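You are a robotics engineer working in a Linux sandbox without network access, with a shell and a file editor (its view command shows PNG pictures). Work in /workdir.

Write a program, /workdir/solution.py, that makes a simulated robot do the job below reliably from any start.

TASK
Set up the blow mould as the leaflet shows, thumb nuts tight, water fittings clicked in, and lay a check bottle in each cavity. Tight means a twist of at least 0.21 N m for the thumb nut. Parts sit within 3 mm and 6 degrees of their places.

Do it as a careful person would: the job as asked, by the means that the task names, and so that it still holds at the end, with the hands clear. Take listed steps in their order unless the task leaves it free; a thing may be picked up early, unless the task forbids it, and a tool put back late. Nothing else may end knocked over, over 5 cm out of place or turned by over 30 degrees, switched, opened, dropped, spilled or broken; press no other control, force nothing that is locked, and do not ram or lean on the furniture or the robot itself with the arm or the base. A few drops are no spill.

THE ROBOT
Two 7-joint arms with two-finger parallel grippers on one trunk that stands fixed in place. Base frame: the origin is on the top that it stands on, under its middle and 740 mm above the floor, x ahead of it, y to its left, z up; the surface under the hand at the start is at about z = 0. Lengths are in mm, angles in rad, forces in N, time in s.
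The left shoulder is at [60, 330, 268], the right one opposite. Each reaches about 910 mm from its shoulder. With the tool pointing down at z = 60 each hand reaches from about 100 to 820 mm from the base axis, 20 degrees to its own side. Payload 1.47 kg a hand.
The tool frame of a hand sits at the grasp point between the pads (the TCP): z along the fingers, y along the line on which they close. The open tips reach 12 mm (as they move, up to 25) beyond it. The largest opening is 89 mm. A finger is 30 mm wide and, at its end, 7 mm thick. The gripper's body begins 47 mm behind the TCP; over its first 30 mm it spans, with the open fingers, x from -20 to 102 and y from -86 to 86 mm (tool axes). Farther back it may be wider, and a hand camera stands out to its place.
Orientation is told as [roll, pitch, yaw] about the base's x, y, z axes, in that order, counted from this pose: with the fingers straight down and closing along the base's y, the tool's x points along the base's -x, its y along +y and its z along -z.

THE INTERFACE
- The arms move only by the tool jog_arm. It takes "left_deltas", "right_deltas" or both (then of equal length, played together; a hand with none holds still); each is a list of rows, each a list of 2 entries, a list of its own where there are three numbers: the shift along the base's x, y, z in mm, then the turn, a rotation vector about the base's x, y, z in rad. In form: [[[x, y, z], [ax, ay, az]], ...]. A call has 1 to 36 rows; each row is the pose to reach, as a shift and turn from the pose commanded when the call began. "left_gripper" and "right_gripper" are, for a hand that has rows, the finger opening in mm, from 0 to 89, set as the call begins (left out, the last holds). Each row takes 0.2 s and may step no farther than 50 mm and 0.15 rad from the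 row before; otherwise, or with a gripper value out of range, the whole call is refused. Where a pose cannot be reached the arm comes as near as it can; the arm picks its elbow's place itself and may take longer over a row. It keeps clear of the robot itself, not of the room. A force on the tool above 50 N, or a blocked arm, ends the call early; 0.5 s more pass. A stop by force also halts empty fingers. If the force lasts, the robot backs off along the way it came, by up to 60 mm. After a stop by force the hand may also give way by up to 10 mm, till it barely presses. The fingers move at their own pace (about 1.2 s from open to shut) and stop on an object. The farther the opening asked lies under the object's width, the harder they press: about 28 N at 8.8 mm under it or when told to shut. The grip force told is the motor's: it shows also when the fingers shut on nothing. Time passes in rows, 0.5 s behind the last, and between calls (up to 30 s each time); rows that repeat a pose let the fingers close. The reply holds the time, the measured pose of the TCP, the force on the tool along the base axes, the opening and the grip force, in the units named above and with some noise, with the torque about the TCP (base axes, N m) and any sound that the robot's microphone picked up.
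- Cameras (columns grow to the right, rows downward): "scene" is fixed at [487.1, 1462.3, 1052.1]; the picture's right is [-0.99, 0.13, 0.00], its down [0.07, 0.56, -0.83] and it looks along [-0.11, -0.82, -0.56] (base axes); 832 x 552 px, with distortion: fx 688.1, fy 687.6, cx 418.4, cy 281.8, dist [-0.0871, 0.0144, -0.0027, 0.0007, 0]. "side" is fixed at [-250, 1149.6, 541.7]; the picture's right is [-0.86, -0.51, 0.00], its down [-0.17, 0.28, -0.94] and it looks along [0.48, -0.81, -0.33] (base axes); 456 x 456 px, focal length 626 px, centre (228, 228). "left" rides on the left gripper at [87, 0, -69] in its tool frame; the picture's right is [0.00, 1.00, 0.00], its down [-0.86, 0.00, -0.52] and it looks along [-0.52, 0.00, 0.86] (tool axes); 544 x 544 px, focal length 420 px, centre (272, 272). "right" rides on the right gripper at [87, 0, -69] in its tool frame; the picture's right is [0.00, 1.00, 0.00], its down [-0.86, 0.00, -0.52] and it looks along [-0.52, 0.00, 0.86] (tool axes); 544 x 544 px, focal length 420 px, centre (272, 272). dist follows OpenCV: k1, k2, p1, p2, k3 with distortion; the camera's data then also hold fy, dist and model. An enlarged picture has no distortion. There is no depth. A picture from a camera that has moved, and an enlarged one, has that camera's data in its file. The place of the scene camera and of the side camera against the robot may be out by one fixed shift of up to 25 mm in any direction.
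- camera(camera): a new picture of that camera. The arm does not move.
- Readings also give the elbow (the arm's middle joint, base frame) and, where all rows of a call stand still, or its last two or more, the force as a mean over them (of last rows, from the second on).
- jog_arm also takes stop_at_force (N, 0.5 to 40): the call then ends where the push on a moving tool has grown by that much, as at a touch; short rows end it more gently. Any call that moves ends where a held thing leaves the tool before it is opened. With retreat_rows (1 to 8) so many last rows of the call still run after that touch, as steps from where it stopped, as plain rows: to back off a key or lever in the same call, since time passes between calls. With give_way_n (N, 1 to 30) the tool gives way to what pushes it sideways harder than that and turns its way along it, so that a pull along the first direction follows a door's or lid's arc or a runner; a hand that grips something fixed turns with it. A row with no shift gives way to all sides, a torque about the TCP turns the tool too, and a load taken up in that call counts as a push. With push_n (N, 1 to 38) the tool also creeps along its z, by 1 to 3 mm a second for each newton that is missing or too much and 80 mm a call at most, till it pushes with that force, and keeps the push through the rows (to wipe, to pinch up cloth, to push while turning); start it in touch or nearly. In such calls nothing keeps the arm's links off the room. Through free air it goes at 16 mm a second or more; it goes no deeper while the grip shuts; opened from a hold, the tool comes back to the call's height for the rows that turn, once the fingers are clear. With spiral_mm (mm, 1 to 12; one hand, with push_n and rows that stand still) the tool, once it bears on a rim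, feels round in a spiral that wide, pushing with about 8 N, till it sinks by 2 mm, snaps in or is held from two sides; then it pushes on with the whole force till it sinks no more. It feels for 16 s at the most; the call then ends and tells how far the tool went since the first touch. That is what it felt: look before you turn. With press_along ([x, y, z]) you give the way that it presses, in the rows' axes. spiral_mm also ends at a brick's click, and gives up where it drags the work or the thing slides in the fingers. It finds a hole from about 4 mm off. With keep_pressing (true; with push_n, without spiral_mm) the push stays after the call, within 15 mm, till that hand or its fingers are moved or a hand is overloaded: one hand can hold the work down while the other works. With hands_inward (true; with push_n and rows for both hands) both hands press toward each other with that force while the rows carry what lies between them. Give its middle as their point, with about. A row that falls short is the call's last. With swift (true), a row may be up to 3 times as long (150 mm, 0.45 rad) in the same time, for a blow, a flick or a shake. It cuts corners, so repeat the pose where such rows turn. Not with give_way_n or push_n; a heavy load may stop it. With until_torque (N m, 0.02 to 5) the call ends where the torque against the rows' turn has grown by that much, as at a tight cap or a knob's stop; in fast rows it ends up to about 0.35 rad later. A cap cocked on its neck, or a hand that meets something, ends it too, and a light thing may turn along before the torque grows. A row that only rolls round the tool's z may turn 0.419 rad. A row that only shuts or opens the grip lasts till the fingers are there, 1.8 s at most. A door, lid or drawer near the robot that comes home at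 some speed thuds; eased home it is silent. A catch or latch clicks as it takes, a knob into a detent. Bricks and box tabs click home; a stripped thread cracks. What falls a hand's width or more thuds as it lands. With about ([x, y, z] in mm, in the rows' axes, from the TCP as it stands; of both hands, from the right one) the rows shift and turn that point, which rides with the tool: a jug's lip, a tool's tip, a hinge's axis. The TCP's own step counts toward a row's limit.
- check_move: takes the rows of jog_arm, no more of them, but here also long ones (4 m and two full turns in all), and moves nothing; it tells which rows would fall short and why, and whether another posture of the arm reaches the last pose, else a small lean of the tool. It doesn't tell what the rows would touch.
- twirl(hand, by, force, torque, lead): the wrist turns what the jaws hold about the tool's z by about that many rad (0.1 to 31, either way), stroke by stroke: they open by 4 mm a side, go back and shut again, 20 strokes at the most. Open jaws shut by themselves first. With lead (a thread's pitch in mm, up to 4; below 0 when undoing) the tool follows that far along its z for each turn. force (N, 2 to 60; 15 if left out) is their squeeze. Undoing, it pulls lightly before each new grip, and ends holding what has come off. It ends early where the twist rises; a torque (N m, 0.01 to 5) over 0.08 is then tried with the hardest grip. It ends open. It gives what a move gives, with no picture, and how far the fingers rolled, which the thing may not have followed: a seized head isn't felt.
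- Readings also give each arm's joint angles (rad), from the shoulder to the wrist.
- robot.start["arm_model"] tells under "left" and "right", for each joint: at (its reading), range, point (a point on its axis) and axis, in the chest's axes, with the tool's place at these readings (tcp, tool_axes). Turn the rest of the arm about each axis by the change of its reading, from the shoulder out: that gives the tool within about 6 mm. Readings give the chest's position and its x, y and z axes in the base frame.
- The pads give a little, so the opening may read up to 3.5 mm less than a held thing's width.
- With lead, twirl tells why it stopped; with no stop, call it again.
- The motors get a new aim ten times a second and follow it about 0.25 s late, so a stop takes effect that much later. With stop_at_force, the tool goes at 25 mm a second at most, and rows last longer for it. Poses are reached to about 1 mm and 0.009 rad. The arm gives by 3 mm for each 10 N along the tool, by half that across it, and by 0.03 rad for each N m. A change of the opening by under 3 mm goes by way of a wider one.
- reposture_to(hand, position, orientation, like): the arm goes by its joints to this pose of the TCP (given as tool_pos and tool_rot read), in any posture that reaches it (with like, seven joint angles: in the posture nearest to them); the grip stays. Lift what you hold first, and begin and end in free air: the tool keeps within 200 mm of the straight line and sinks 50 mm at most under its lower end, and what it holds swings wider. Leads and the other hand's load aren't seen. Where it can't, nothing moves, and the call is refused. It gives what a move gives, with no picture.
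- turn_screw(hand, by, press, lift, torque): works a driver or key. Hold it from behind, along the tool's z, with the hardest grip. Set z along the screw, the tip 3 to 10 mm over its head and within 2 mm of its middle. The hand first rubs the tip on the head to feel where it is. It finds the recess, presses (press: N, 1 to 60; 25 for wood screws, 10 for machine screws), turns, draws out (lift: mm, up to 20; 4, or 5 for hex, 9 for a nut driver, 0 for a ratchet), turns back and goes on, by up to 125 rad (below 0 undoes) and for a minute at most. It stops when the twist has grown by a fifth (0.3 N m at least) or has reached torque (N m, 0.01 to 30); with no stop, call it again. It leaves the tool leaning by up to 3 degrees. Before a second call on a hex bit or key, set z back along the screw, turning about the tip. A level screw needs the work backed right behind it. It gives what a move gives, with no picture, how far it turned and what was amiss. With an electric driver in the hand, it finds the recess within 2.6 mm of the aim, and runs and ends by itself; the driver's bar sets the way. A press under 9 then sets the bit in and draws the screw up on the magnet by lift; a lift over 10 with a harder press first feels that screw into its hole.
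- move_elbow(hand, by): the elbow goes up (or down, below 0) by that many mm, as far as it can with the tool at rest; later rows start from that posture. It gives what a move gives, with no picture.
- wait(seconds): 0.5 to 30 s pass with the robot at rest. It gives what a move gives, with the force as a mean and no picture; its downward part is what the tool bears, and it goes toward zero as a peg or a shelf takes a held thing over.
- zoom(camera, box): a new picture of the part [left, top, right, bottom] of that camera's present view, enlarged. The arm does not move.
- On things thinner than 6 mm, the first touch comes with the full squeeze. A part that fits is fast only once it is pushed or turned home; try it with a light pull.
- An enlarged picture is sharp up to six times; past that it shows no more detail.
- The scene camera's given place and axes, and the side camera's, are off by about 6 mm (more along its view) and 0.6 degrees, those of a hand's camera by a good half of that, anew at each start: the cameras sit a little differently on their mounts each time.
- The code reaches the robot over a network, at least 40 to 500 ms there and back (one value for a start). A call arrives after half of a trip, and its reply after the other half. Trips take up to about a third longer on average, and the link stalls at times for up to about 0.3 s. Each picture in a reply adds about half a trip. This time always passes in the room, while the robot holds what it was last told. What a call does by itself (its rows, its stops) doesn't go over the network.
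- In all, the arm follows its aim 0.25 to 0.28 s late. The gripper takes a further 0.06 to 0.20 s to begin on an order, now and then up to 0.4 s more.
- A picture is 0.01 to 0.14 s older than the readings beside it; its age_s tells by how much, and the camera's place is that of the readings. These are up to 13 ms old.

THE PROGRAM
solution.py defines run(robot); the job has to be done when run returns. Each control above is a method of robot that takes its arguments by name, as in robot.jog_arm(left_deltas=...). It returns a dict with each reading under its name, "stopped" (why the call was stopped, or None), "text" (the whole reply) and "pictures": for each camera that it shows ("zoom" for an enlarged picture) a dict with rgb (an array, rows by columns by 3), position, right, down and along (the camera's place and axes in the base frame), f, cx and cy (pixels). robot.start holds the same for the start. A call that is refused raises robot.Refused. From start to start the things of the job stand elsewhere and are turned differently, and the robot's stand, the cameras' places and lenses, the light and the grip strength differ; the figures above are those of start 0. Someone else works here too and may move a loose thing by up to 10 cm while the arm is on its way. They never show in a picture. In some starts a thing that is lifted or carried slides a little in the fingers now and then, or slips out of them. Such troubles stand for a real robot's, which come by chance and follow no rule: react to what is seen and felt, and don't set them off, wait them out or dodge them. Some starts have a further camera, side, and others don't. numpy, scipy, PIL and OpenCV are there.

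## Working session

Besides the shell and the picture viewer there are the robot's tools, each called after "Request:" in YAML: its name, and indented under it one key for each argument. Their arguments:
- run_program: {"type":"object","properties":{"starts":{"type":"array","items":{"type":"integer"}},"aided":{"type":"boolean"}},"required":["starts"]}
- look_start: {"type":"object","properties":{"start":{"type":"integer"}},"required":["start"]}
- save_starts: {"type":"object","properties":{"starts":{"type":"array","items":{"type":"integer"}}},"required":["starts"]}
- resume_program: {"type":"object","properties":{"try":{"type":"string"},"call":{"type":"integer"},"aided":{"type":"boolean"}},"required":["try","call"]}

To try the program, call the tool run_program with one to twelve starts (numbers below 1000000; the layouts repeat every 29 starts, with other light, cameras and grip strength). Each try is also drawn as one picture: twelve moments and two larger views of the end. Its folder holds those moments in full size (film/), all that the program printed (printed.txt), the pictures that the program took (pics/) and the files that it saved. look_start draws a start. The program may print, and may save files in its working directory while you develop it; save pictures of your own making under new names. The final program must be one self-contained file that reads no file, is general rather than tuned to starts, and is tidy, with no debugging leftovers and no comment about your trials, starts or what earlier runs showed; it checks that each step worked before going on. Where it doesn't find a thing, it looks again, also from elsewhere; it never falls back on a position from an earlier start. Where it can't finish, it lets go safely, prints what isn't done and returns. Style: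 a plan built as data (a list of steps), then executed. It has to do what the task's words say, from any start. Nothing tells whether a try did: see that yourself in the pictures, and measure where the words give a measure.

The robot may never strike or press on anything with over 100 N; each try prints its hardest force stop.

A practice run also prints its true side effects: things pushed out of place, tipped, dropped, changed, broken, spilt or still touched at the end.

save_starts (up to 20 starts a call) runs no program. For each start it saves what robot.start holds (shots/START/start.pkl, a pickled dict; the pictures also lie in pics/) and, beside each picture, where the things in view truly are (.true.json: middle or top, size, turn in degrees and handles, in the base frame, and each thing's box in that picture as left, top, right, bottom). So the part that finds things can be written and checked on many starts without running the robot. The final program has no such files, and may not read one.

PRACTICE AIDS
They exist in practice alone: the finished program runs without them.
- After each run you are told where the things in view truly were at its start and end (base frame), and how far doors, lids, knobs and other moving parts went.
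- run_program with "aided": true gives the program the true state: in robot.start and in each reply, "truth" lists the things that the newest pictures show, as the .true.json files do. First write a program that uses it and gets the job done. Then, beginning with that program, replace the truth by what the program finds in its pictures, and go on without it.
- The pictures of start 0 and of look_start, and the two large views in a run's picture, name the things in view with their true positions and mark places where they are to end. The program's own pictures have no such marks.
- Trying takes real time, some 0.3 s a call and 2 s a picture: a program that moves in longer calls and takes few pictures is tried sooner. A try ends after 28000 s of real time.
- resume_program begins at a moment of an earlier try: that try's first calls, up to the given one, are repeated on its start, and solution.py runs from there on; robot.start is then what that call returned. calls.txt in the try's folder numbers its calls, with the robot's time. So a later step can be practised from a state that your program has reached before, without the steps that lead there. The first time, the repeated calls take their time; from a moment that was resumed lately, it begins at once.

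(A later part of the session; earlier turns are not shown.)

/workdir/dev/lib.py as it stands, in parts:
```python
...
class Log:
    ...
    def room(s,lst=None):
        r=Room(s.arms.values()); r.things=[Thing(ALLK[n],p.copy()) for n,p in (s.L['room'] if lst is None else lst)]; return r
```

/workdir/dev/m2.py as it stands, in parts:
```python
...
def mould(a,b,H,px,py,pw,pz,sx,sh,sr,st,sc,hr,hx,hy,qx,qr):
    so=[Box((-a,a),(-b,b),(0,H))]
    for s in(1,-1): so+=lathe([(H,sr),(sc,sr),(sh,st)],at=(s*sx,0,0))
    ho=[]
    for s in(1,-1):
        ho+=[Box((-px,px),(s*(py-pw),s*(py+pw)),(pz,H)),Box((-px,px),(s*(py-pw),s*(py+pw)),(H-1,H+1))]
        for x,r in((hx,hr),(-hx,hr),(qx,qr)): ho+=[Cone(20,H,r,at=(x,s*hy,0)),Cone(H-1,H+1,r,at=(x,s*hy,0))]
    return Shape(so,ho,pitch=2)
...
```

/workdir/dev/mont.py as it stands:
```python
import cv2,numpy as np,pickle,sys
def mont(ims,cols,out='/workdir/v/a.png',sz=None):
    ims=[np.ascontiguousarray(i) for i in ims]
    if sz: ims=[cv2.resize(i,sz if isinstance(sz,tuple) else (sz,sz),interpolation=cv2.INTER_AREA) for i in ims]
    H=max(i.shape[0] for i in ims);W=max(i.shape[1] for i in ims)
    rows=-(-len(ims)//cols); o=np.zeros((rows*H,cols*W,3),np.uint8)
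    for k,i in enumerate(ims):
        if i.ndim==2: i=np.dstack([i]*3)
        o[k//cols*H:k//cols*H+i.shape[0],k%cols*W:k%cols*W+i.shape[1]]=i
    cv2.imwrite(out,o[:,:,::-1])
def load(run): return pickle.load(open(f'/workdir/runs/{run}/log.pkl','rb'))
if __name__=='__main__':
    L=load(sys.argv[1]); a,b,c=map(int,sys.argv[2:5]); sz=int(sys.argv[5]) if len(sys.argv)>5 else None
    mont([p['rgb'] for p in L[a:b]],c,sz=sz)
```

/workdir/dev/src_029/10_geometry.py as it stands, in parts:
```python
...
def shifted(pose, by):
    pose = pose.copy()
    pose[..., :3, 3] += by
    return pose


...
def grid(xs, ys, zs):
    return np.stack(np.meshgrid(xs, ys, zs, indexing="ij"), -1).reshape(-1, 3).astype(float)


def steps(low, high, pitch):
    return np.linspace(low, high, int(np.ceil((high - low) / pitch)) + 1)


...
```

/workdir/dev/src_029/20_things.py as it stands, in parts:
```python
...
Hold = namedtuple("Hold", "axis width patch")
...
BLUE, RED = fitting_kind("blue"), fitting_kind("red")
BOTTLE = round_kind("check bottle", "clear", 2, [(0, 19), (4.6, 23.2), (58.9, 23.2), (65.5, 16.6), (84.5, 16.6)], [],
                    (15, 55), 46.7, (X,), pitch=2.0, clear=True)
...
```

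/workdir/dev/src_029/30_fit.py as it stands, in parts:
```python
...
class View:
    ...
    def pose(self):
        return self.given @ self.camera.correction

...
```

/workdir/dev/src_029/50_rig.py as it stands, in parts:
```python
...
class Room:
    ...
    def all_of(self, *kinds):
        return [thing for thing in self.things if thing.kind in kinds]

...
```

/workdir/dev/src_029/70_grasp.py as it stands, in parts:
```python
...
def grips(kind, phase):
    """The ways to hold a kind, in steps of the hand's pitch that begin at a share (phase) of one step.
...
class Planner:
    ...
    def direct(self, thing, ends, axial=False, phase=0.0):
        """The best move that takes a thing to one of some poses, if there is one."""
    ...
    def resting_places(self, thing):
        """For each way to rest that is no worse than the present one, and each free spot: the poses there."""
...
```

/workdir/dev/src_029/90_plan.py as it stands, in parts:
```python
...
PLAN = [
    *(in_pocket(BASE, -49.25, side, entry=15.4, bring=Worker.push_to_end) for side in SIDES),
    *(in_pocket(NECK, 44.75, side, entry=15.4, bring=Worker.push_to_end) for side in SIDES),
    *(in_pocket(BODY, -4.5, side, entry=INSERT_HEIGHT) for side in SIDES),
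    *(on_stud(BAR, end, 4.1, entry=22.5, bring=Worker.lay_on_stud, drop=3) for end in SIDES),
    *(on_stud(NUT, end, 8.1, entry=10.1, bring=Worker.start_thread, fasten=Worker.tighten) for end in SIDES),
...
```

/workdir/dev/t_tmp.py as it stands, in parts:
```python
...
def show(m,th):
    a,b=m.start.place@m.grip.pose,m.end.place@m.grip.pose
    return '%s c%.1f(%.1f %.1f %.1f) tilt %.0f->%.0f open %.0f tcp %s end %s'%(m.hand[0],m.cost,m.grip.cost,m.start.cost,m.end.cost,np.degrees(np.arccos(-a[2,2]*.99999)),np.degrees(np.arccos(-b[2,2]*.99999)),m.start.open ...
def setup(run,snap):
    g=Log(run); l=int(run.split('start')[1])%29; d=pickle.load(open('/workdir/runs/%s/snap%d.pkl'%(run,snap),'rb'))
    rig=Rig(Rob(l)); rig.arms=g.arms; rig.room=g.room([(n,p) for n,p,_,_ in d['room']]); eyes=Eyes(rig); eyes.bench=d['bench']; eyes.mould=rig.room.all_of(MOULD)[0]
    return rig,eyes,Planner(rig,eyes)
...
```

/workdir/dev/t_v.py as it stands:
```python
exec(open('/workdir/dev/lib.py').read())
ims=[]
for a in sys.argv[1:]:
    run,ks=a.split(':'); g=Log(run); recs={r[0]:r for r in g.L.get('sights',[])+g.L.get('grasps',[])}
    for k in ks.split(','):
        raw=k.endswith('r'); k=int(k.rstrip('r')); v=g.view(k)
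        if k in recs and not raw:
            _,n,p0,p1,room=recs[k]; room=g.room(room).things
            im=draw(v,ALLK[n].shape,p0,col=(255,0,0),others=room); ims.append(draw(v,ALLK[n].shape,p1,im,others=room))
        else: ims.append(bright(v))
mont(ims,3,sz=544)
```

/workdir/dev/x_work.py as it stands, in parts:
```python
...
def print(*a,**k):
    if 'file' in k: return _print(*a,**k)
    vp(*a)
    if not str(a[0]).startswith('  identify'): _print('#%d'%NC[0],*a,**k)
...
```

View /workdir/v/a.png

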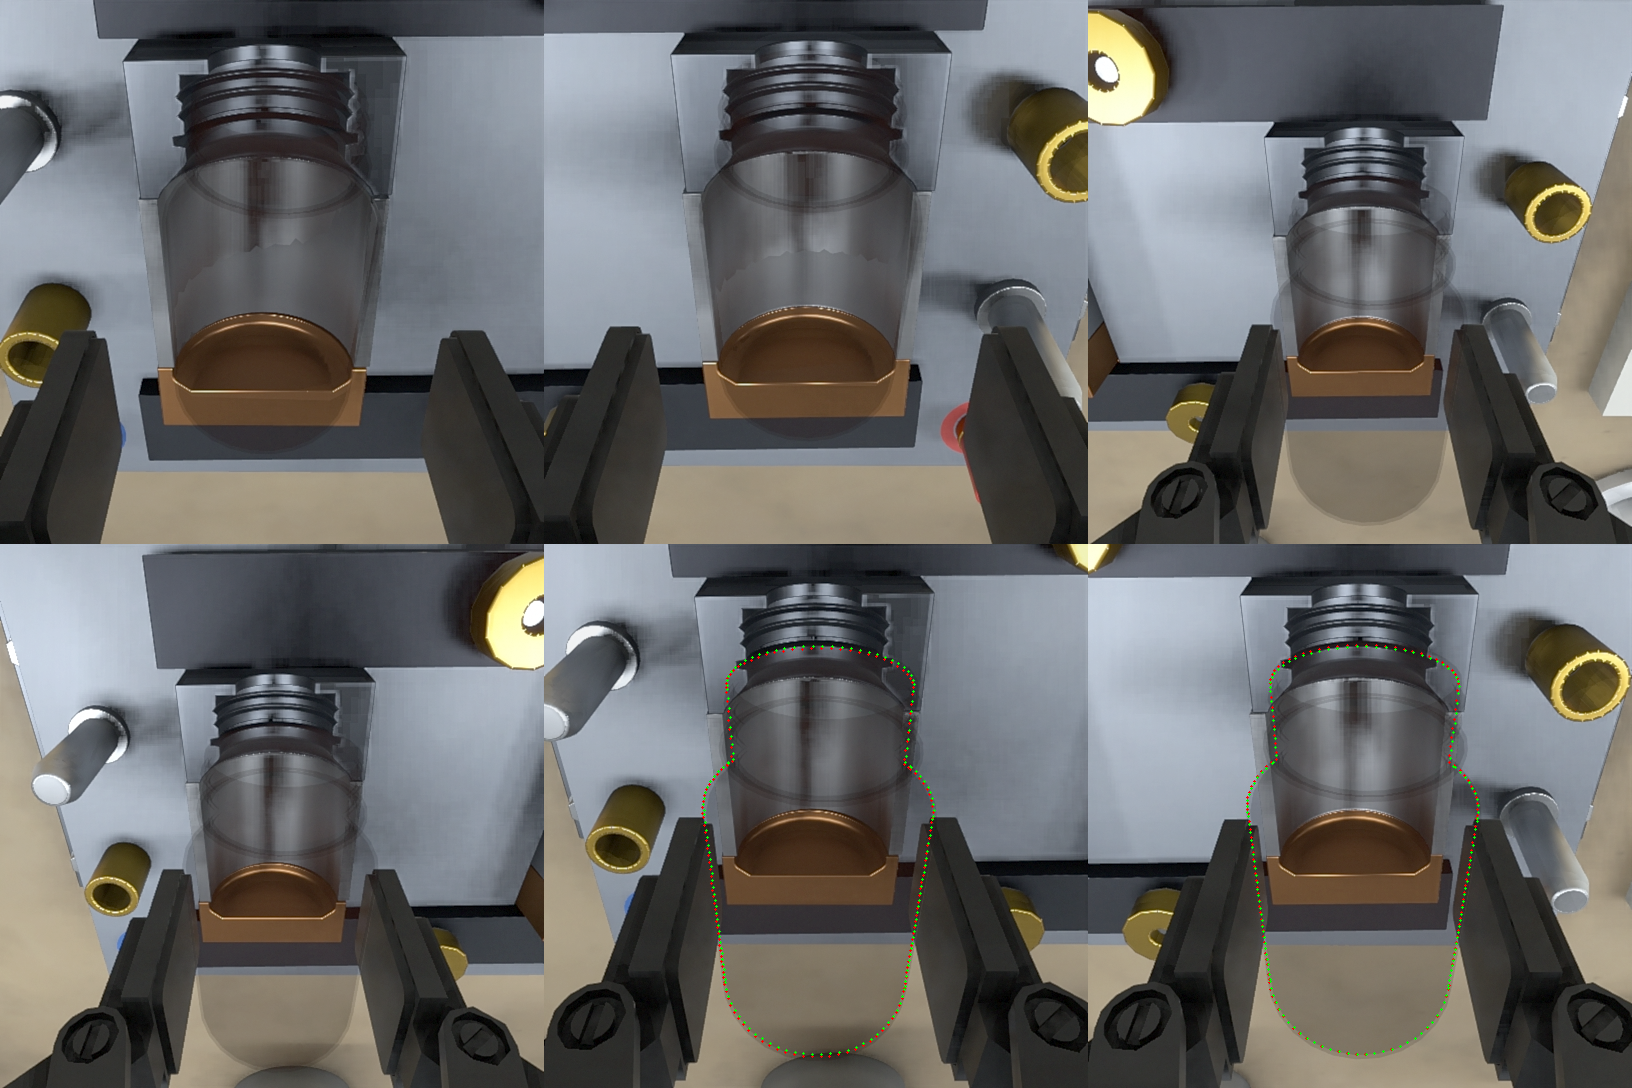

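```bash
cd /workdir; for s in runs/029_start{26,7,12,0,9,11,25} runs/028_start*; do echo == $s; awk '/== STEP check bottle on the blue/,0' $s/verbose.txt | grep -E -A2 "jog_a . \[-8\.|grasp v|feel" | grep -E "grasp v|feel|'stop_at_force': 2.5|\[ *[0-9]\.[0-9] .* 1  ->" | grep -vE "\-30\.\]|-21\.\]|\] [3-4] \{" | sed -E "s/\{'stop_at_force': 2.5\}//; s/\(right hand\)|\(left hand\)//; s/gap [0-9.]+//; s/check bottle//; s/jog_a//" | cut -c1-150 | uniq | head -48; done 2>&1 | head -170
```

```text
== runs/029_start26
  grasp v154  slide [0.35 0.21 0.32] turn [-0. -1.  1.] agree 0.69 true slide [ 1.7  -0.86 -1.18] tilt 90
   #709  r [-8.  0.  0.] 10  -> [301.8  15.5  97.2] F [0.9 0.7 0.3]  stopped in row 8 : touch
   #710  r [ 1.3 -0.3  0.1] 1  -> [303.1  15.4  96.3] F [0.4 0.1 0. ]  
   #711  r [  0.   0. -10.] 7  -> [303.3  15.3  89.4] F [ 0.3 -0.4  1.4]  stopped in row 7 : touch
  feel True excess 5.5
  grasp v157  slide [-2.74  0.03  5.61] turn [-0. -4.  2.] agree 0.62 true slide [-2.43 -0.49  1.12] tilt 83
   #735  r [ 5.3 -1.5 -2.3] 2  -> [307.5  15.5 114.5] F [ 0.4  0.6 -0.6]  
   #738  r [-8.  0.  0.] 10  -> [302.1  15.7 103.6] F [1.7 0.5 0.3]  stopped in row 9 : touch
   #739  r [ 1.3 -0.1  0.1] 1  -> [303.2  15.8 103.4] F [ 0.4 -0.1 -1.2]  
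   #740  r [  0.    0.  -10.7] 8  -> [303.8  15.5  92.9] F [0.9 0.5 0.2]  
  feel True excess -0.2
  grasp v160  slide [-0.24  0.09 -0.22] turn [-0. 15. -0.] agree 0.70 true slide [ 1.86 -0.17 -1.05] tilt 90
   #763  r [-8.  0.  0.] 10  -> [ 301.9 -119.2   96.9] F [-0.1 -0.7  1.1]  stopped in row 7 : touch
   #764  r [1.3 0.6 0.5] 1  -> [ 303.9 -119.4   96.6] F [ 0.5 -0.5  0.3]  
   #765  r [  0.    0.  -10.7] 8  -> [ 303.7 -118.5   93.9] F [-0.6  1.2  0.5]  stopped in row 5 : touch
  feel True excess 7.1
  grasp v163  slide [-2.6  -0.32  8.44] turn [-0. 10. -0.] agree 0.67 true slide [-1.38 -0.33 -0.43] tilt 76
   #790  r [ 6.4 -1.6  1. ] 2  -> [ 308.  -120.7  117.7] F [ 0.9  0.  -0.5]  
   #793  r [-8.  0.  0.] 10  -> [ 301.  -119.8  106.2] F [0.7 0.1 0.2]  
   #794  r [ 1.9  0.2 -0.2] 1  -> [ 301.7 -119.8  105. ] F [-0.8 -0.2  0.1]  
   #795  r [ 0.   0.  -9.2] 7  -> [ 302.6 -118.8  100.3] F [ 1.4  0.  -0.4]  stopped in row 6 : touch
  feel True excess 7.1
  feel True excess 7.0
  grasp v166  slide [-2.09 -0.41  8.91] turn [-0. -2. -0.] agree 0.67 true slide [-1.99 -0.8   0.04] tilt 74
   #819  r [ 5.6 -1.7  0.9] 2  -> [ 307.  -119.8  118.2] F [ 0.5 -0.2 -0.1]  
   #822  r [-8.  0.  0.] 10  -> [ 300.7 -120.6  107.3] F [ 0.8  0.1 -0.6]  stopped in row 10 : touch
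   #823  r [1.3 0.1 0.9] 1  -> [ 301.7 -120.7  107. ] F [-1.2 -0.8 -0.1]  
   #824  r [  0.    0.  -11.1] 8  -> [ 303.5 -120.2   98.3] F [ 0.9 -0.2  0.9]  stopped in row 8 : touch
  feel True excess 6.5
  feel True excess 6.8
  grasp v169  slide [ 2.2  -0.03  2.02] turn [  0. 164.   1.] agree 0.71 true slide [ 2.62 -0.33  0.14] tilt 80
   #848  r [ 5.  -1.5 -5.5] 2  -> [ 306.6 -119.8  112. ] F [ 0.3  0.1 -0.3]  
   #850  r [-8.  0.  0.] 10  -> [ 303.9 -119.5   99.9] F [ 0.8  0.8 -0.7]  stopped in row 6 : touch
   #851  r [1.3 0.6 0.2] 1  -> [ 305.7 -119.6   99.5] F [-0.4  0.1  0.2]  
   #852  r [  0.    0.  -10.1] 7  -> [ 305.9 -119.6   96.7] F [-0.3  0.2  0.2]  stopped in row 4 : touch
  feel True excess 6.7
  feel True excess 7.0
  grasp v172  slide [-2.23 -0.18  8.78] turn [-0.  5. -0.] agree 0.68 true slide [-2.08 -0.23  0.49] tilt 74
   #876  r [ 5.4 -1.7  0.5] 2  -> [ 307.5 -119.7  117.9] F [0.9 1.  0.4]  
   #879  r [-8.  0.  0.] 10  -> [ 300.7 -120.3  106.8] F [ 0.5 -0.2 -0.8]  stopped in row 10 : touch
   #880  r [1.3 0.3 0.9] 1  -> [ 302.  -120.1  107.3] F [0.5 0.5 0.1]  
   #881  r [  0.    0.  -11.9] 8  -> [ 302.9 -120.6   98.2] F [ 0.   0.  -0.1]  stopped in row 8 : touch
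  feel True excess 6.9
  feel True excess 7.0
  grasp v175  slide [-1.51 -0.12  4.03] turn [-0.  6. -0.] agree 0.59 true slide [-2.13 -0.75  0.29] tilt 79
   #904  r [ 5.7 -1.6 -2.8] 2  -> [ 307.8 -119.8  115.1] F [ 0.7 -0.6 -0.1]  
   #907  r [-8.  0.  0.] 10  -> [ 304.4 -120.4  103.2] F [ 1.6 -0.5  0.4]  stopped in row 6 : touch
   #908  r [ 1.3  0.2 -0.1] 1  -> [ 305.7 -120.8  103. ] F [-0.4 -0.3  0.1]  
== runs/029_start7
  grasp v156  slide [-2.61 -0.18  0.42] turn [ -0. -22.   1.] agree 0.73 true slide [-2.44 -0.51 -0.33] tilt 90
   #737  r [-8.  0.  0.] 11  -> [302.  -83.1  96.8] F [0.7 0.5 0.8]  
   #738  r [ 1.5 -0.6 -0.1] 1  -> [302.9 -83.4  96.7] F [ 0.  -0.1  0.3]  
   #739  r [ 0.   0.  -9.9] 7  -> [305.  -82.2  93.7] F [-0.1 -0.2  0.8]  stopped in row 5 : touch
  feel True excess 6.9
  grasp v159  slide [-2.44 -0.01  5.78] turn [-0. 25. -0.] agree 0.65 true slide [-1.96 -0.36  0.82] tilt 80
   #764  r [ 6.5  0.2 -2.9] 2  -> [311.3 -83.  114.3] F [0.  0.9 1.1]  
   #767  r [-8.  0.  0.] 11  -> [302.3 -82.4 102.7] F [ 0.6  0.4 -1. ]  
   #768  r [ 1.6 -0.5  0.4] 1  -> [304.9 -83.1 102.8] F [-0.3 -0.7 -0.7]  
   #769  r [  0.    0.  -10.8] 8  -> [303.5 -82.8  91.8] F [-0.3 -0.3  0.4]  
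  feel True excess 7.1
  grasp v162  slide [-0.3   0.04 -0.3 ] turn [-0. 21. -1.] agree 0.54 true slide [0.82 0.63 0.87] tilt 80
   #797  r [-8.  0.  0.] 11  -> [298.9 -82.3  97. ] F [ 0.5 -0.2  0.5]  stopped in row 11 : touch
   #798  r [ 1.3 -0.7  1.3] 1  -> [300.5 -83.   98.2] F [ 0.6 -0.1 -0.6]  
   #799  r [  0.    0.  -13.1] 9  -> [300.9 -81.9  88.6] F [-0.6  1.4  0.1]  stopped in row 8 : touch
  feel True excess -0.6
  grasp v165  slide [-3.13  0.13  0.01] turn [ 0. -3. -1.] agree 0.69 true slide [-3.76  0.53 -1.15] tilt 90
   #823  r [-8.  0.  0.] 11  -> [ 303.1 -217.6   98.6] F [-0.1 -0.2  0. ]  
   #824  r [ 2.7 -0.1  0.2] 1  -> [ 305.5 -218.2   99.5] F [0.2 0.  0. ]  
   #825  r [  0.    0.  -12.6] 9  -> [ 305.6 -218.    85.9] F [ 0.3  0.3 -0.2]  
  feel True excess -0.8
  feel True excess -0.4
  feel True excess -0.6
== runs/029_start12
  grasp v139  slide [0.29 0.   0.26] turn [-0.  3. -1.] agree 0.67 true slide [ 2.56 -1.09 -1.09] tilt 91
   #594  r [-8. -0.  0.] 10  -> [300.8 -83.3  97. ] F [ 1.4  0.  -1.1]  stopped in row 9 : touch
   #595  r [ 1.3  0.4 -0.1] 1  -> [301.7 -82.5  96.5] F [ 1.1 -0.4 -0.6]  
   #596  r [  0.    0.  -10.2] 7  -> [302.1 -83.9  86.8] F [0.1 0.6 0.2]  
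  feel True excess -0.1
  grasp v142  slide [-0.18  0.09 -0.16] turn [ 0. 10.  1.] agree 0.70 true slide [ 2.84 -0.14 -0.82] tilt 90
   #620  r [-8. -0.  0.] 10  -> [ 303.5 -219.    96.3] F [ 1.6  0.4 -0.8]  stopped in row 7 : touch
   #621  r [1.3 0.  0.2] 1  -> [ 304.7 -219.4   96.3] F [-0.2 -0.7 -0.5]  
   #622  r [  0.    0.  -10.8] 8  -> [ 305.1 -218.5   93.5] F [0.1 0.6 0.1]  stopped in row 4 : touch
  feel True excess 4.4
  feel True excess 3.8
  feel True excess 3.6
  feel True excess 2.8
  feel True excess -0.3
  feel True excess -0.4
  feel True excess -0.3
== runs/029_start0
  grasp v161  slide [ 0.25 -0.1   0.26] turn [  0. -17.  -0.] agree 0.65 true slide [ 0.59  0.   -0.02] tilt 90
   #701  r [-8.  0.  0.] 11  -> [302.3 117.9  97.1] F [ 1.   0.1 -0.1]  stopped in row 9 : touch
   #702  r [ 1.3 -0.2 -0.1] 1  -> [302.8 117.5  96.8] F [ 0.1  0.7 -0.1]  
   #703  r [  0.    0.  -10.8] 8  -> [302.5 117.9  86.4] F [0.2 0.1 0.7]  
  feel True excess 0.1
  grasp v164  slide [0.19 0.09 0.17] turn [0. 8. 0.] agree 0.67 true slide [ 2.28  0.77 -0.45] tilt 90
   #725  r [-8.  0.  0.] 11  -> [301.2 -17.5  97. ] F [ 0.7  0.9 -0.3]  stopped in row 9 : touch
   #726  r [1.3 0.1 0.3] 1  -> [302.3 -17.9  96.9] F [-0.6  0.8  0.2]  
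   #727  r [  0.   0. -11.] 8  -> [302.4 -17.7  86. ] F [ 0.3  0.1 -0.1]  
  feel True excess -0.1
  feel True excess 0.0
  feel True excess -0.1
== runs/029_start9
  grasp v134  slide [ 1.95 -0.32 -0.95] turn [-0. -2.  2.] agree 0.78 true slide [ 2.96 -0.38 -1.05] tilt 90
   #587  r [-8.  0.  0.] 10  -> [302.1  19.3  95.9] F [ 0.5  0.8 -0.4]  stopped in row 5 : touch
   #588  r [ 1.3  0.4 -0.2] 1  -> [303.4  18.9  95.8] F [-0.3  0.5 -0.6]  
   #589  r [  0.    0.  -10.7] 8  -> [303.3  19.4  85.6] F [ 0.2 -0.1  0.8]  stopped in row 8 : touch
  feel True excess -0.3
  grasp v137  slide [ 2.64 -0.05 -0.36] turn [ -0. -17.   0.] agree 0.82 true slide [ 3.16 -0.81 -0.15] tilt 90
   #612  r [-8.  0.  0.] 10  -> [ 299.  -116.8   93.5] F [0.5 0.1 0. ]  stopped in row 5 : touch
   #613  r [ 1.3  0.7 -1.4] 1  -> [ 301.5 -115.6   92.4] F [-0.7  0.1  0. ]  
   #614  r [ 0.   0.  -8.7] 6  -> [ 301.6 -116.1   89.7] F [-0.2 -0.3  0.1]  stopped in row 4 : touch
  feel True excess -0.1
  feel True excess -0.5
  feel True excess 0.0
== runs/029_start11
  grasp v182  slide [-0.08 -0.29 -0.07] turn [-0. -6.  2.] agree 0.70 true slide [ 0.31  0.85 -0.31] tilt 89
   #792  r [-8. -0.  0.] 11  -> [301.8 -80.5  97.6] F [ 1.2 -0.3  0.2]  stopped in row 10 : touch
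   #793  r [ 1.3 -0.6  0.5] 1  -> [303.1 -81.   97.7] F [ 0.3 -0.3  0. ]  
   #794  r [  0.    0.  -11.2] 8  -> [302.3 -80.3  86.6] F [-1.  -1.1  0.5]  
  feel True excess -0.1
  grasp v185  slide [0.06 0.01 0.05] turn [-0.  0. -0.] agree 0.63 true slide [ 0.28  1.46 -0.88] tilt 90
   #818  r [-8. -0.  0.] 11  -> [ 301.  -213.9   96.9] F [ 1.6 -0.4 -0.7]  stopped in row 10 : touch
   #819  r [1.3 0.9 0.8] 1  -> [ 302.3 -213.2   97.3] F [-0.9 -0.6 -0.2]  
   #820  r [  0.    0.  -11.2] 8  -> [ 302.4 -213.4   92. ] F [ 0.6 -0.7 -0.8]  stopped in row 5 : touch
  feel True excess -0.4
  feel True excess 0.0
  feel True excess -0.4
== runs/029_start25
  grasp v141  slide [ 0.35 -0.27  0.32] turn [ -0. -17.   1.] agree 0.69 true slide [ 3.72 -0.09 -0.86] tilt 90
   #608  r [-8.  0.  0.] 10  -> [299.9  16.1  96.7] F [ 0.2 -0.1 -0.9]  stopped in row 8 : touch
   #609  r [ 1.3  0.3 -0.5] 1  -> [300.5  15.3  96.6] F [ 0.1  1.9 -0.3]  
   #610  r [  0.    0.  -10.2] 7  -> [301.2  16.5  85.9] F [0.2 0.5 0.1]  
  feel True excess 0.0
  grasp v144  slide [-0.19  0.15 -0.18] turn [ 0. 26.  1.] agree 0.70 true slide [ 2.88 -1.01 -1.14] tilt 89
   #633  r [-8.  0.  0.] 10  -> [ 302.1 -118.1   98.3] F [ 1.5 -0.5  0.4]  stopped in row 8 : touch
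   #634  r [1.3 0.9 0.6] 1  -> [ 303.  -117.9   98. ] F [-0.3 -0.1  0. ]  
   #635  r [  0.    0.  -11.2] 8  -> [ 303.4 -117.    86.3] F [-0.2 -0.8  0. ]  
  feel True excess -0.4
  feel True excess -0.1
  feel True excess -0.2
== runs/028_start14
  grasp v179  slide [-0.09 -0.   -0.08] turn [-0.  6. -1.] agree 0.53 true slide [-2.82 -0.42 -0.78] tilt 90
   #797  r [-8. -0.  0.] 10  -> [303.6  17.9  96.4] F [ 0.1 -0.2 -0.8]  stopped in row 8 : touch
   #798  r [ 1.3  0.  -0.2] 1  -> [304.8  17.9  96.4] F [-0.1 -0.6 -0.7]  
   #799  r [  0.    0.  -10.4] 7  -> [305.3  17.7  85.7] F [0.4 0.3 0. ]  
  feel True excess 0.1
  grasp v182  slide [-1.65 -0.11 -1.5 ] turn [-0.  1. -1.] agree 0.74 true slide [-3.1   0.32 -0.25] tilt 90
   #822  r [-8. -0.  0.] 10  -> [ 303.6 -117.1   95.3] F [ 0.8  0.7 -0.4]  stopped in row 10 : touch
   #823  r [1.3 0.2 0.3] 1  -> [ 304.5 -117.3   94.8] F [-1.4  0.4 -0.2]  
   #824  r [  0.    0.  -10.3] 7  -> [ 304.6 -117.2   85.6] F [0.3 0.5 0.1]  
  feel True excess 0.2
  feel True excess 0.1
  feel True excess 0.2
== runs/028_start3
  grasp v174  slide [-0.04  0.05 -0.04] turn [-0. -7.  1.] agree 0.72 true slide [-0.24  0.    0.12] tilt 90
   #928  r [-8.  0.  0.] 11  -> [ 300.3 -182.3   97.3] F [0.8 0.1 0.7]  stopped in row 10 : touch
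   #929  r [ 1.3 -0.4 -0. ] 1  -> [ 301.8 -182.5   97.2] F [-1.5  0.6 -0.8]  
   #930  r [  0.    0.  -10.5] 7  -> [ 301.5 -182.6   86.8] F [-0.5 -0.4 -0.6]  
  feel True excess -0.2
  grasp v177  slide [-1.31  0.09 -1.19] turn [ -0. -11.   3.] agree 0.69 true slide [-1.72  0.43 -0.78] tilt 90
   #954  r [-8.  0.  0.] 11  -> [ 302.5 -317.9   96.7] F [0.9 0.7 0.3]  stopped in row 10 : touch
   #955  r [1.3 0.3 0.7] 1  -> [ 303.7 -317.9   97.5] F [-0.3  0.3 -1. ]  
   #956  r [  0.    0.  -12.8] 9  -> [ 304.3 -317.3   85.6] F [ 0.5 -0.7 -0.3]  stopped in row 9 : touch
  feel True excess 0.0
  feel True excess -0.3
  feel True excess 0.0
== runs/028_start4
  grasp v168  slide [-0.13  0.01 -0.11] turn [  0. -47.  -1.] agree 0.52 true slide [-3.72  0.23 -0.21] tilt 90
```

```bash
cd /workdir; for s in runs/029_start{0,13} runs/028_start{3,4,5}; do echo == $s; grep -B7 -A1 "slipped out" $s/verbose.txt | grep -E "repos|jog_a|slipped" | sed -E "s/stopped \((left|right) hand\)://; s/; the commanded pose is now the measured one//" | cut -c1-150; done; grep -A12 "check bottle slipped" runs/029_start13/verbose.txt | cut -c1-150; grep -A60 "check bottle slipped" runs/029_start13/verbose.txt | grep -E "identify|feel"
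```

```text
== runs/029_start0
   #163 jog_a r [0. 0. 0.] 1 {'right_gripper': 69.9} -> [243.  294.5 117.4] F [-0.5  0.3 -0.3] gap 70.1 right_mean force: [0.05, 0.0, 0.05]
   #166 jog_a r [ -1.   -0.9 -59. ] 12 {'stop_at_force': 4.0} -> [240.5 293.3  58.4] F [ 0.7 -0.3 -0.3] gap 70.1 
   #167 jog_a r [0.5 0.1 0.1] 1  -> [241.8 293.3  58.6] F [ 0.2 -0.7  0.6] gap 70.1 
   #168 jog_a r [  0.  -0. -16.] 7 {'stop_at_force': 4.0} -> [242.  293.4  42.2] F [-0.1 -0.4  0. ] gap 70.1 
   #169 jog_a r [0. 0. 0.] 1 {'right_gripper': 0.0} -> [242.1 293.5  42.5] F [ 1.  -0.9  0.7] gap 55.8 right_mean force: [-0.03, -0.06, -0.16]
   #170 jog_a r [-0.   0.  75.1] 16 {'stop_at_force': 15} -> [241.9 294.  117.8] F [-0.6 -0.6 -1.1] gap 0.2 stopped in row 16 (right hand): the held t
neck insert on the blue side: the neck insert slipped out of the fingers.
   #171 repos r    -> [311.2 269.  220.9] F [-0.6 -0.2  0. ] gap 0.2 
   #327 jog_a r [0. 0. 0.] 1 {'right_gripper': 44.0} -> [448.6 100.9 103. ] F [ 0.1 -0.3 -0.2] gap 44.2 right_mean force: [0.16, -0.14, 0.21]
   #330 jog_a r [ -0.1  -0.6 -47. ] 10 {'stop_at_force': 4.0} -> [448.4 100.7  55.7] F [0.4 0.6 0.1] gap 44.2 
   #331 jog_a r [ 0.2  0.1 -0.3] 1  -> [448.4 100.3  54.6] F [ 0.3 -0.1 -0.2] gap 44.2 
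   #332 jog_a r [  0.   0. -16.] 7 {'stop_at_force': 4.0} -> [448.5 100.8  38.8] F [-0.4 -0.3  0.6] gap 44.2 
   #333 jog_a r [0. 0. 0.] 1 {'right_gripper': 0.0} -> [448.7 100.9  39. ] F [ 0.  -0.6 -0.5] gap 30.0 right_mean force: [0.08, 0.33, -0.02]
   #334 jog_a r [ 0.   0.  63.3] 13 {'stop_at_force': 15} -> [448.1 100.4  72.4] F [-0.4 -0.2 -0.5] gap 0.0 stopped in row 9 (right hand): the held th
clamp bar on the far stud: the clamp bar slipped out of the fingers.
   #335 jog_a r [-0.1 -0.  26.9] 6 {'stop_at_force': 15} -> [447.9 100.1  99.3] F [-1.   0.1  0.1] gap 0.0 
   #436 jog_a l [0. 0. 0.] 1 {'left_gripper': 41.4} -> [460.3 300.  105.3] F [ 1.  -0.1  0.5] gap 41.8 left_mean force: [0.0, -0.09, -0.19]
   #439 jog_a l [ -0.4   0.1 -59. ] 12 {'stop_at_force': 4.0} -> [459.2 300.1  46.1] F [-0.2  0.2 -0.4] gap 41.8 
   #440 jog_a l [ 0.3  0.1 -0.2] 1  -> [460.3 301.   45.1] F [ 0.   0.3 -0.5] gap 41.8 
   #441 jog_a l [  0.   0. -16.] 7 {'stop_at_force': 4.0} -> [459.8 301.   29.2] F [ 0.9 -0.3 -0.7] gap 41.8 
   #442 jog_a l [0. 0. 0.] 1 {'left_gripper': 0.0} -> [459.7 301.   29.2] F [-0.5 -0.8 -0.3] gap 27.3 left_mean force: [-0.27, -0.19, 0.08]
   #443 jog_a l [ 0.  0. 75.] 16 {'stop_at_force': 15} -> [460.1 301.2  75.1] F [ 0.4 -0.7 -0.8] gap 0.0 stopped in row 11 (left hand): the held thing
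thumb nut on the far stud: the thumb nut slipped out of the fingers.
   #444 jog_a l [ 0.   0.  24.2] 5 {'stop_at_force': 15} -> [460.  301.1  99.7] F [-0.3 -0.3  0. ] gap 0.0 
== runs/029_start13
   #378 jog_a r [0. 0. 0.] 1 {'right_gripper': 41.4} -> [165.4 148.6 104.6] F [0.  0.  0.4] gap 40.9 right_mean force: [-0.02, -0.02, 0.27]
   #381 jog_a r [  1.    1.1 -59. ] 12 {'stop_at_force': 4.0} -> [166.3 149.6  46.1] F [0.9 0.9 0.7] gap 40.9 
   #382 jog_a r [ 0.4 -0.2 -0.2] 1  -> [166.4 149.3  46.1] F [ 0.3 -0.2  0.6] gap 40.9 
   #383 jog_a r [  0.   0. -16.] 7 {'stop_at_force': 4.0} -> [167.2 149.6  29.6] F [-0.8 -0.1 -1.1] gap 40.9 
   #384 jog_a r [0. 0. 0.] 1 {'right_gripper': 0.0} -> [167.2 149.5  29.4] F [-0.7 -0.7 -1. ] gap 26.6 right_mean force: [0.14, -0.11, 0.08]
   #385 jog_a r [ 0.   0.  75.1] 16 {'stop_at_force': 15} -> [168.5 148.4  63.6] F [0.2 0.  0.6] gap 0.0 stopped in row 9 (right hand): the held thing
thumb nut on the near stud: the thumb nut slipped out of the fingers.
   #386 jog_a r [-0.  -0.1 35.7] 8 {'stop_at_force': 15} -> [168.7 148.9  99.5] F [-0.2 -1.3 -0.5] gap 0.0 
   #644 jog_a l [0. 0. 0.] 1 {'left_gripper': 60.7} -> [ 381.7 -125.4  117.4] F [-0.4  0.6  0.4] gap 60.0 left_mean force: [-0.17, -0.11, -0.2]
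   #647 jog_a l [ -0.3  -0.1 -41. ] 9 {'stop_at_force': 4.0} -> [ 381.3 -125.    76.4] F [0.2 1.  0.6] gap 60.0 
   #648 jog_a l [-0.1 -0.4 -0.1] 1  -> [ 381.1 -125.5   76.9] F [0.5 0.  0.6] gap 60.0 
   #649 jog_a l [  0.   0. -16.] 7 {'stop_at_force': 4.0} -> [ 381.  -125.6   59.5] F [-0.2 -0.6 -0.5] gap 60.0 
   #650 jog_a l [0. 0. 0.] 1 {'left_gripper': 0.0} -> [ 381.1 -125.5   59.7] F [ 0.4 -0.8 -0.3] gap 46.5 left_mean force: [0.32, 0.08, 0.07]
   #651 jog_a l [ 0.   0.  57.1] 12 {'stop_at_force': 15} -> [ 381.  -126.2  116.2] F [-0.9  0.4 -0.9] gap 0.2 stopped in row 12 (left hand): the held
check bottle on the blue side: the check bottle slipped out of the fingers.
   #652 repos l    -> [298.9 217.7 154.4] F [-0.4  0.  -0.1] gap 0.2 
== runs/028_start3
   #755 jog_a r [0. 0. 0.] 1 {'right_gripper': 26.0} -> [ 368.7 -442.   104.2] F [0.  0.9 0.5] gap 25.7 right_mean force: [0.07, -0.14, 0.03]
   #758 jog_a r [  0.1   0.  -59.1] 12 {'stop_at_force': 4.0} -> [ 369.3 -442.4   45.4] F [ 0.8 -0.5 -0.3] gap 25.7 
   #759 jog_a r [-0.5  0.4 -0.1] 1  -> [ 369.1 -442.3   45.3] F [-0.2 -0.6 -0.5] gap 25.7 
   #760 jog_a r [  0.   0. -16.] 7 {'stop_at_force': 4.0} -> [ 368.5 -441.1   29.1] F [0.4 0.9 0.1] gap 25.7 
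   #761 jog_a r [0. 0. 0.] 1 {'right_gripper': 0.0} -> [ 369.  -440.4   29.1] F [ 0.1 -0.2  0. ] gap 19.1 right_mean force: [-0.04, 0.22, 0.28]
   #762 jog_a r [ 0.   0.  75.1] 16 {'stop_at_force': 15} -> [ 369.2 -441.4   72.9] F [ 0.8 -1.1  0.6] gap 0.0 stopped in row 11 (right hand): the hel
guide bush on the blue side: the guide bush slipped out of the fingers.
   #763 jog_a r [-0.1  0.  26.4] 6 {'stop_at_force': 15} -> [ 367.8 -441.3   98.4] F [-0.1  0.   0.5] gap 0.0 
== runs/028_start4
   #238 jog_a r [0. 0. 0.] 1 {'right_gripper': 69.9} -> [248.2 244.9 117.5] F [-0.1 -0.1 -1.3] gap 70.1 right_mean force: [0.0, -0.02, -0.08]
   #241 jog_a r [ -0.3   0.2 -59. ] 12 {'stop_at_force': 4.0} -> [247.8 245.1  59. ] F [-0.4 -0.5 -0.2] gap 70.1 
   #242 jog_a r [ -0.   0. -16.] 7 {'stop_at_force': 4.0} -> [247.6 245.3  43.3] F [ 0.8  0.8 -0.2] gap 70.1 
   #243 jog_a r [0. 0. 0.] 1 {'right_gripper': 0.0} -> [247.4 245.1  43.4] F [ 0.8 -0.2 -0.4] gap 56.2 right_mean force: [0.08, 0.18, 0.18]
   #244 jog_a r [ 0. -0. 75.] 15 {'stop_at_force': 15} -> [247.9 244.7 117. ] F [ 0.  -0.3 -1.7] gap 56.2 
   #245 repos r    -> [301.8  66.8 117.4] F [-0.9 -0.2 -1.4] gap 0.0  the held thing left the tool
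body insert on the blue side: the body insert slipped out of the fingers.
   #246 repos r    -> [378.   46.3 259.1] F [-0.1 -0.2 -0.5] gap 0.0 
== runs/028_start5
check bottle on the blue side: the check bottle slipped out of the fingers.
   #652 repos l    -> [298.9 217.7 154.4] F [-0.4  0.  -0.1] gap 0.2 
   #653 jog_a l [0. 0. 0.] 1 {'left_gripper': 0.0} -> [298.8 216.6 154.3] F [ 0.1 -0.3 -0.1] gap 0.2 left_mean force: [-0.37, -0.12, -0.11]
   #654 jog_a l [  0.   0. -30.] 8 {'stop_at_force': 2.5} -> [299.3 217.5 125. ] F [-0.2 -0.6 -0.2] gap 0.2 
   #655 jog_a l [  0.   0. -21.] 21 {'stop_at_force': 2.5} -> [299.2 217.1 103.7] F [ 0.2 -0.2  0.1] gap 0.2 
   #656 jog_a l [ 0.  0. 51.] 6  -> [299.5 216.2 154.6] F [-0.1 -0.9  0.1] gap 0.2 
  feel False excess 35.9
   #657 repos l    -> [409.  -49.4 237.9] F [-1.1 -0.7 -0.5] gap 0.2 
   #658 jog_a l [0. 0. 0.] 1 {'left_gripper': 89.0} -> [409.  -50.4 237.8] F [-0.3 -0.4  0.6] gap 88.7 left_mean force: [-0.03, 0.09, 0.01]
   #660 repos l    -> [ 444.1 -182.4  238.1] F [0.3 0.2 0.2] gap 88.7 
  identify#24 ['bottle'] [ 388. -127.   34.] -> None 1.9s
   #662 repos l    -> [ 312.2 -147.   238.7] F [-0.5  0.2  0.5] gap 88.7 
  identify#25 ['bottle'] [ 388. -127.   34.] -> None 3.8s
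  feel False excess 35.9
  identify#24 ['bottle'] [ 388. -127.   34.] -> None 1.9s
  identify#25 ['bottle'] [ 388. -127.   34.] -> None 3.8s
  identify#26 ['bottle'] [331. -35.  15.] -> check bottle [319.6 -33.9  27.7] tilt 0 merit 0.78 0.7s
  feel False excess -34.2
  identify#27 ['bottle'] [320. -34.  28.] -> check bottle [320.  -34.   27.6] tilt 14 merit 0.75 0.8s
  identify#28 ['bottle'] [320. -34.  28.] -> check bottle [320.1 -33.8  27.4] tilt 0 merit 0.77 0.9s
  identify#29 ['bottle'] [320. -34.  27.] -> check bottle [320.2 -33.9  27.7] tilt 0 merit 0.74 0.7s
  identify#30 ['bottle'] [320. -34.  28.] -> check bottle [319.8 -33.8  27.7] tilt 0 merit 0.76 1.0s
  identify#31 ['bottle'] [320. -34.  28.] -> check bottle [319.8 -33.9  27.9] tilt 0 merit 0.77 0.7s
  identify#32 ['bottle'] [320. -34.  28.] -> check bottle [319.8 -34.1  27.9] tilt 6 merit 0.77 0.5s
  identify#33 ['bottle'] [320. -34.  28.] -> check bottle [319.8 -33.7  27.8] tilt 0 merit 0.78 0.8s
  identify#34 ['bottle'] [320. -34.  28.] -> check bottle [320.1 -33.7  28.2] tilt 0 merit 0.77 0.6s
  identify#35 ['bottle'] [320. -34.  28.] -> check bottle [319.9 -33.8  28.2] tilt 23 merit 0.79 0.5s
```

```bash
cd /workdir; ls runs/029_start13 runs/029_start13/film | head -60; python3 - <<'E'
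exec(open('/workdir/dev/lib.py').read())
g=Log('029_start13')
for i,d in enumerate(g.L['ident'][-22:]): print(len(g.L['ident'])-22+i,d['views'],d['got'] and d['got'][0])
E
```

```text
runs/029_start13:
calls.txt
film
film.png
log.pkl
pics
printed.txt
snap116.pkl
snap142.pkl
snap168.pkl
snap191.pkl
snap214.pkl
snap258.pkl
snap281.pkl
snap309.pkl
snap334.pkl
snap373.pkl
snap428.pkl
snap461.pkl
snap491.pkl
snap518.pkl
snap588.pkl
snap615.pkl
snap642.pkl
solution.py
verbose.txt

runs/029_start13/film:
00_0s.png
01_59s.png
02_114s.png
03_190s.png
04_305s.png
05_472s.png
06_652s.png
07_913s.png
08_1177s.png
09_1448s.png
10_1806s.png
11_2149s.png
23 [125, 126, 127] guide bush
24 [144, 145] None
25 [144, 145, 146] None
26 [149, 150] check bottle
27 [151, 152] check bottle
28 [151, 152, 153] check bottle
29 [154, 155] check bottle
30 [156, 157] check bottle
31 [158, 159] check bottle
32 [160, 161] check bottle
33 [160, 161, 162] check bottle
34 [163, 164] check bottle
35 [165, 166] check bottle
36 [165, 166, 167] check bottle
37 [168, 169] check bottle
38 [168, 169, 170] check bottle
39 [171, 172] check bottle
40 [171, 172, 173] check bottle
41 [174, 175] check bottle
42 [174, 175, 176] check bottle
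43 [177, 178] check bottle
44 [177, 178, 179] check bottle
```

```bash
cd /workdir; python3 dev/t_v.py 029_start13:149,150,151,152,153,147
```

```text
(no output)
```

View /workdir/v/a.png

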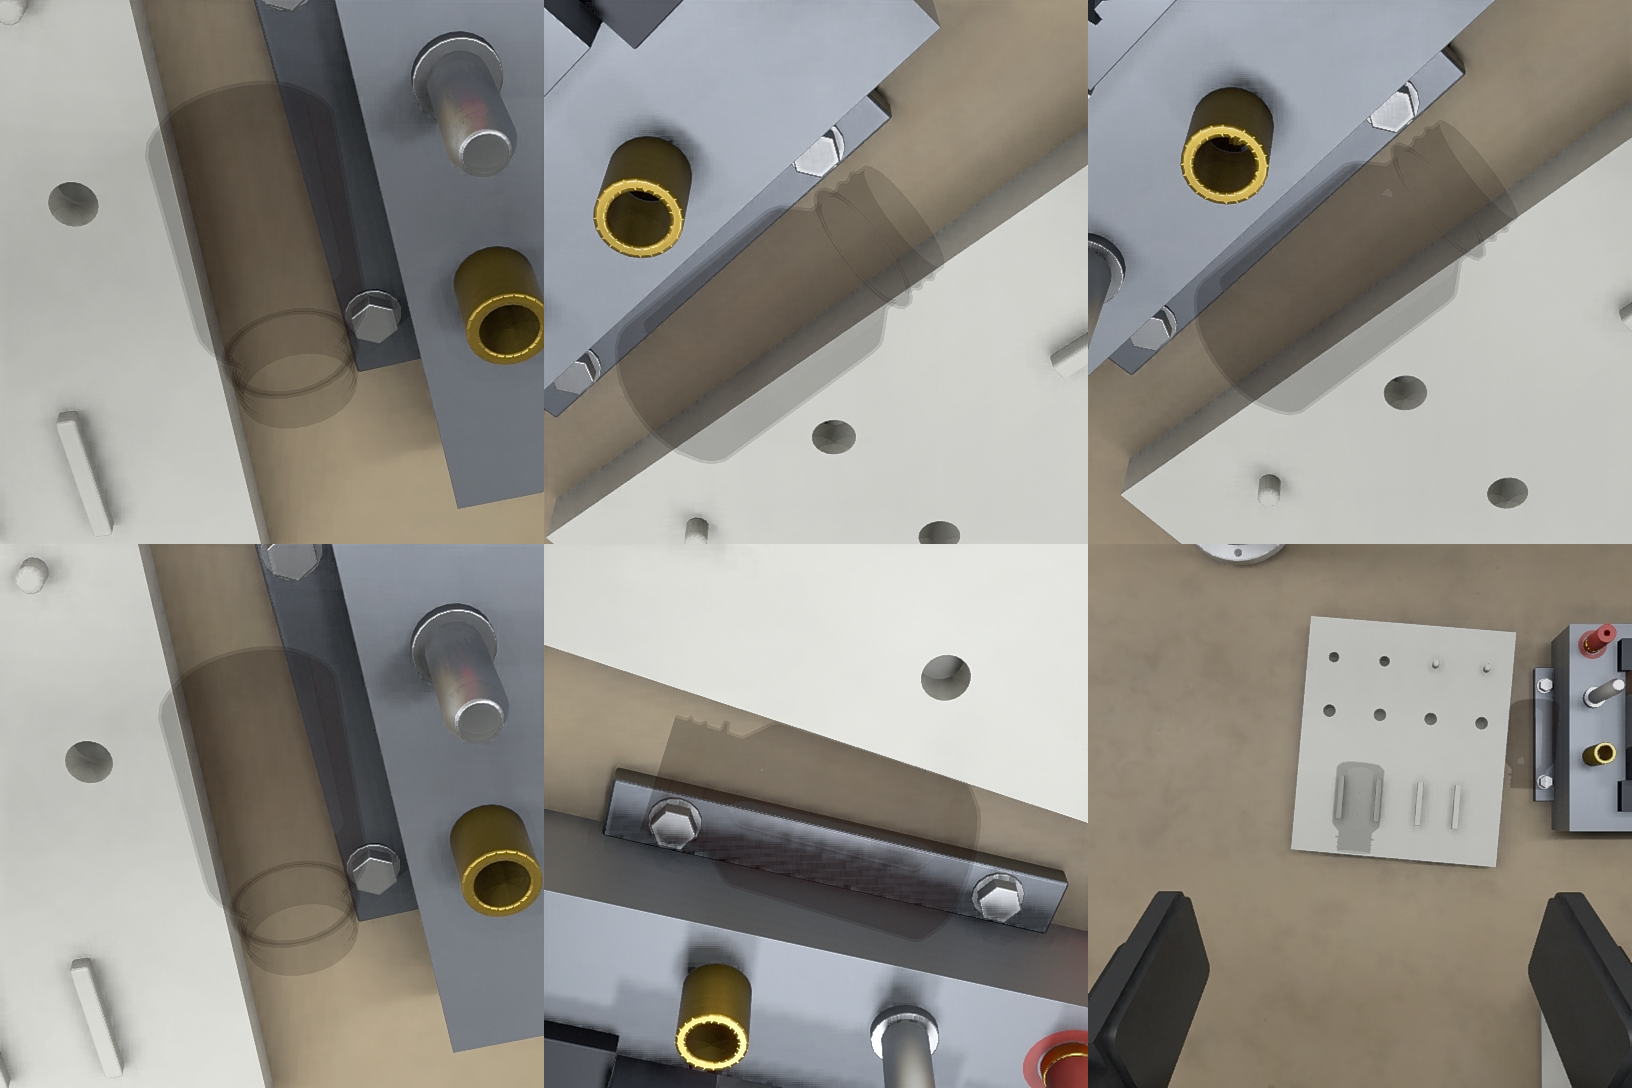

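```bash
cd /workdir; cat > dev/t_tmp4.py <<'E'
exec(open('/workdir/dev/t_tmp.py').read().split("if __name__")[0])
rig,eyes,P=setup('029_start13',642)
g=Log('029_start13'); th=min(rig.room.all_of(BOTTLE),key=lambda t:norm(t.middle-(385,-125,40))); th.pose=g.L['ident'][31]['got'][1]
print(th.middle,th.pose[:3,2])
for w in (33.2,35,38):
    BOTTLE.holds=(Hold(Y,w,grid([0],[0],steps(72,84,1))),); grips.cache_clear()
    st=PLAN[-2]; ends=shifted(eyes.mould.pose@st.place,Z*st.drop)@np.array(BOTTLE.likes)
    t=time.time(); m=P.direct(th,ends); print(w,m and show(m,th),'%.0fs'%(time.time()-t))
    m=P.direct(th,next(P.resting_places(th))); print(w,m and show(m,th),'%.0fs'%(time.time()-t))
E
python3 dev/t_tmp4.py
```

```text
[319.76 -33.85  27.87] [ 1.   -0.07 -0.  ]
33.2 l c4.4(2.5 0.8 1.1) tilt 0->0 open 6 tcp [-4.  0. 83.] end [267. 217.  69.] 5s
33.2 l c3.2(2.1 1.0 0.1) tilt 0->0 open 6 tcp [ 7.  0. 83.] end [383. 479.  23.] 7s
35 l c4.8(2.5 1.2 1.1) tilt 0->0 open 6 tcp [-4.  0. 83.] end [267. 217.  69.] 5s
35 l c3.7(2.1 1.4 0.1) tilt 0->0 open 6 tcp [ 7.  0. 83.] end [383. 479.  23.] 7s
38 l c5.9(2.8 2.0 1.1) tilt 0->0 open 6 tcp [-4.  0. 87.] end [267. 217.  69.] 6s
38 l c4.5(2.4 2.0 0.1) tilt 0->0 open 6 tcp [-9.  0. 87.] end [441. 422.  23.] 9s
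```

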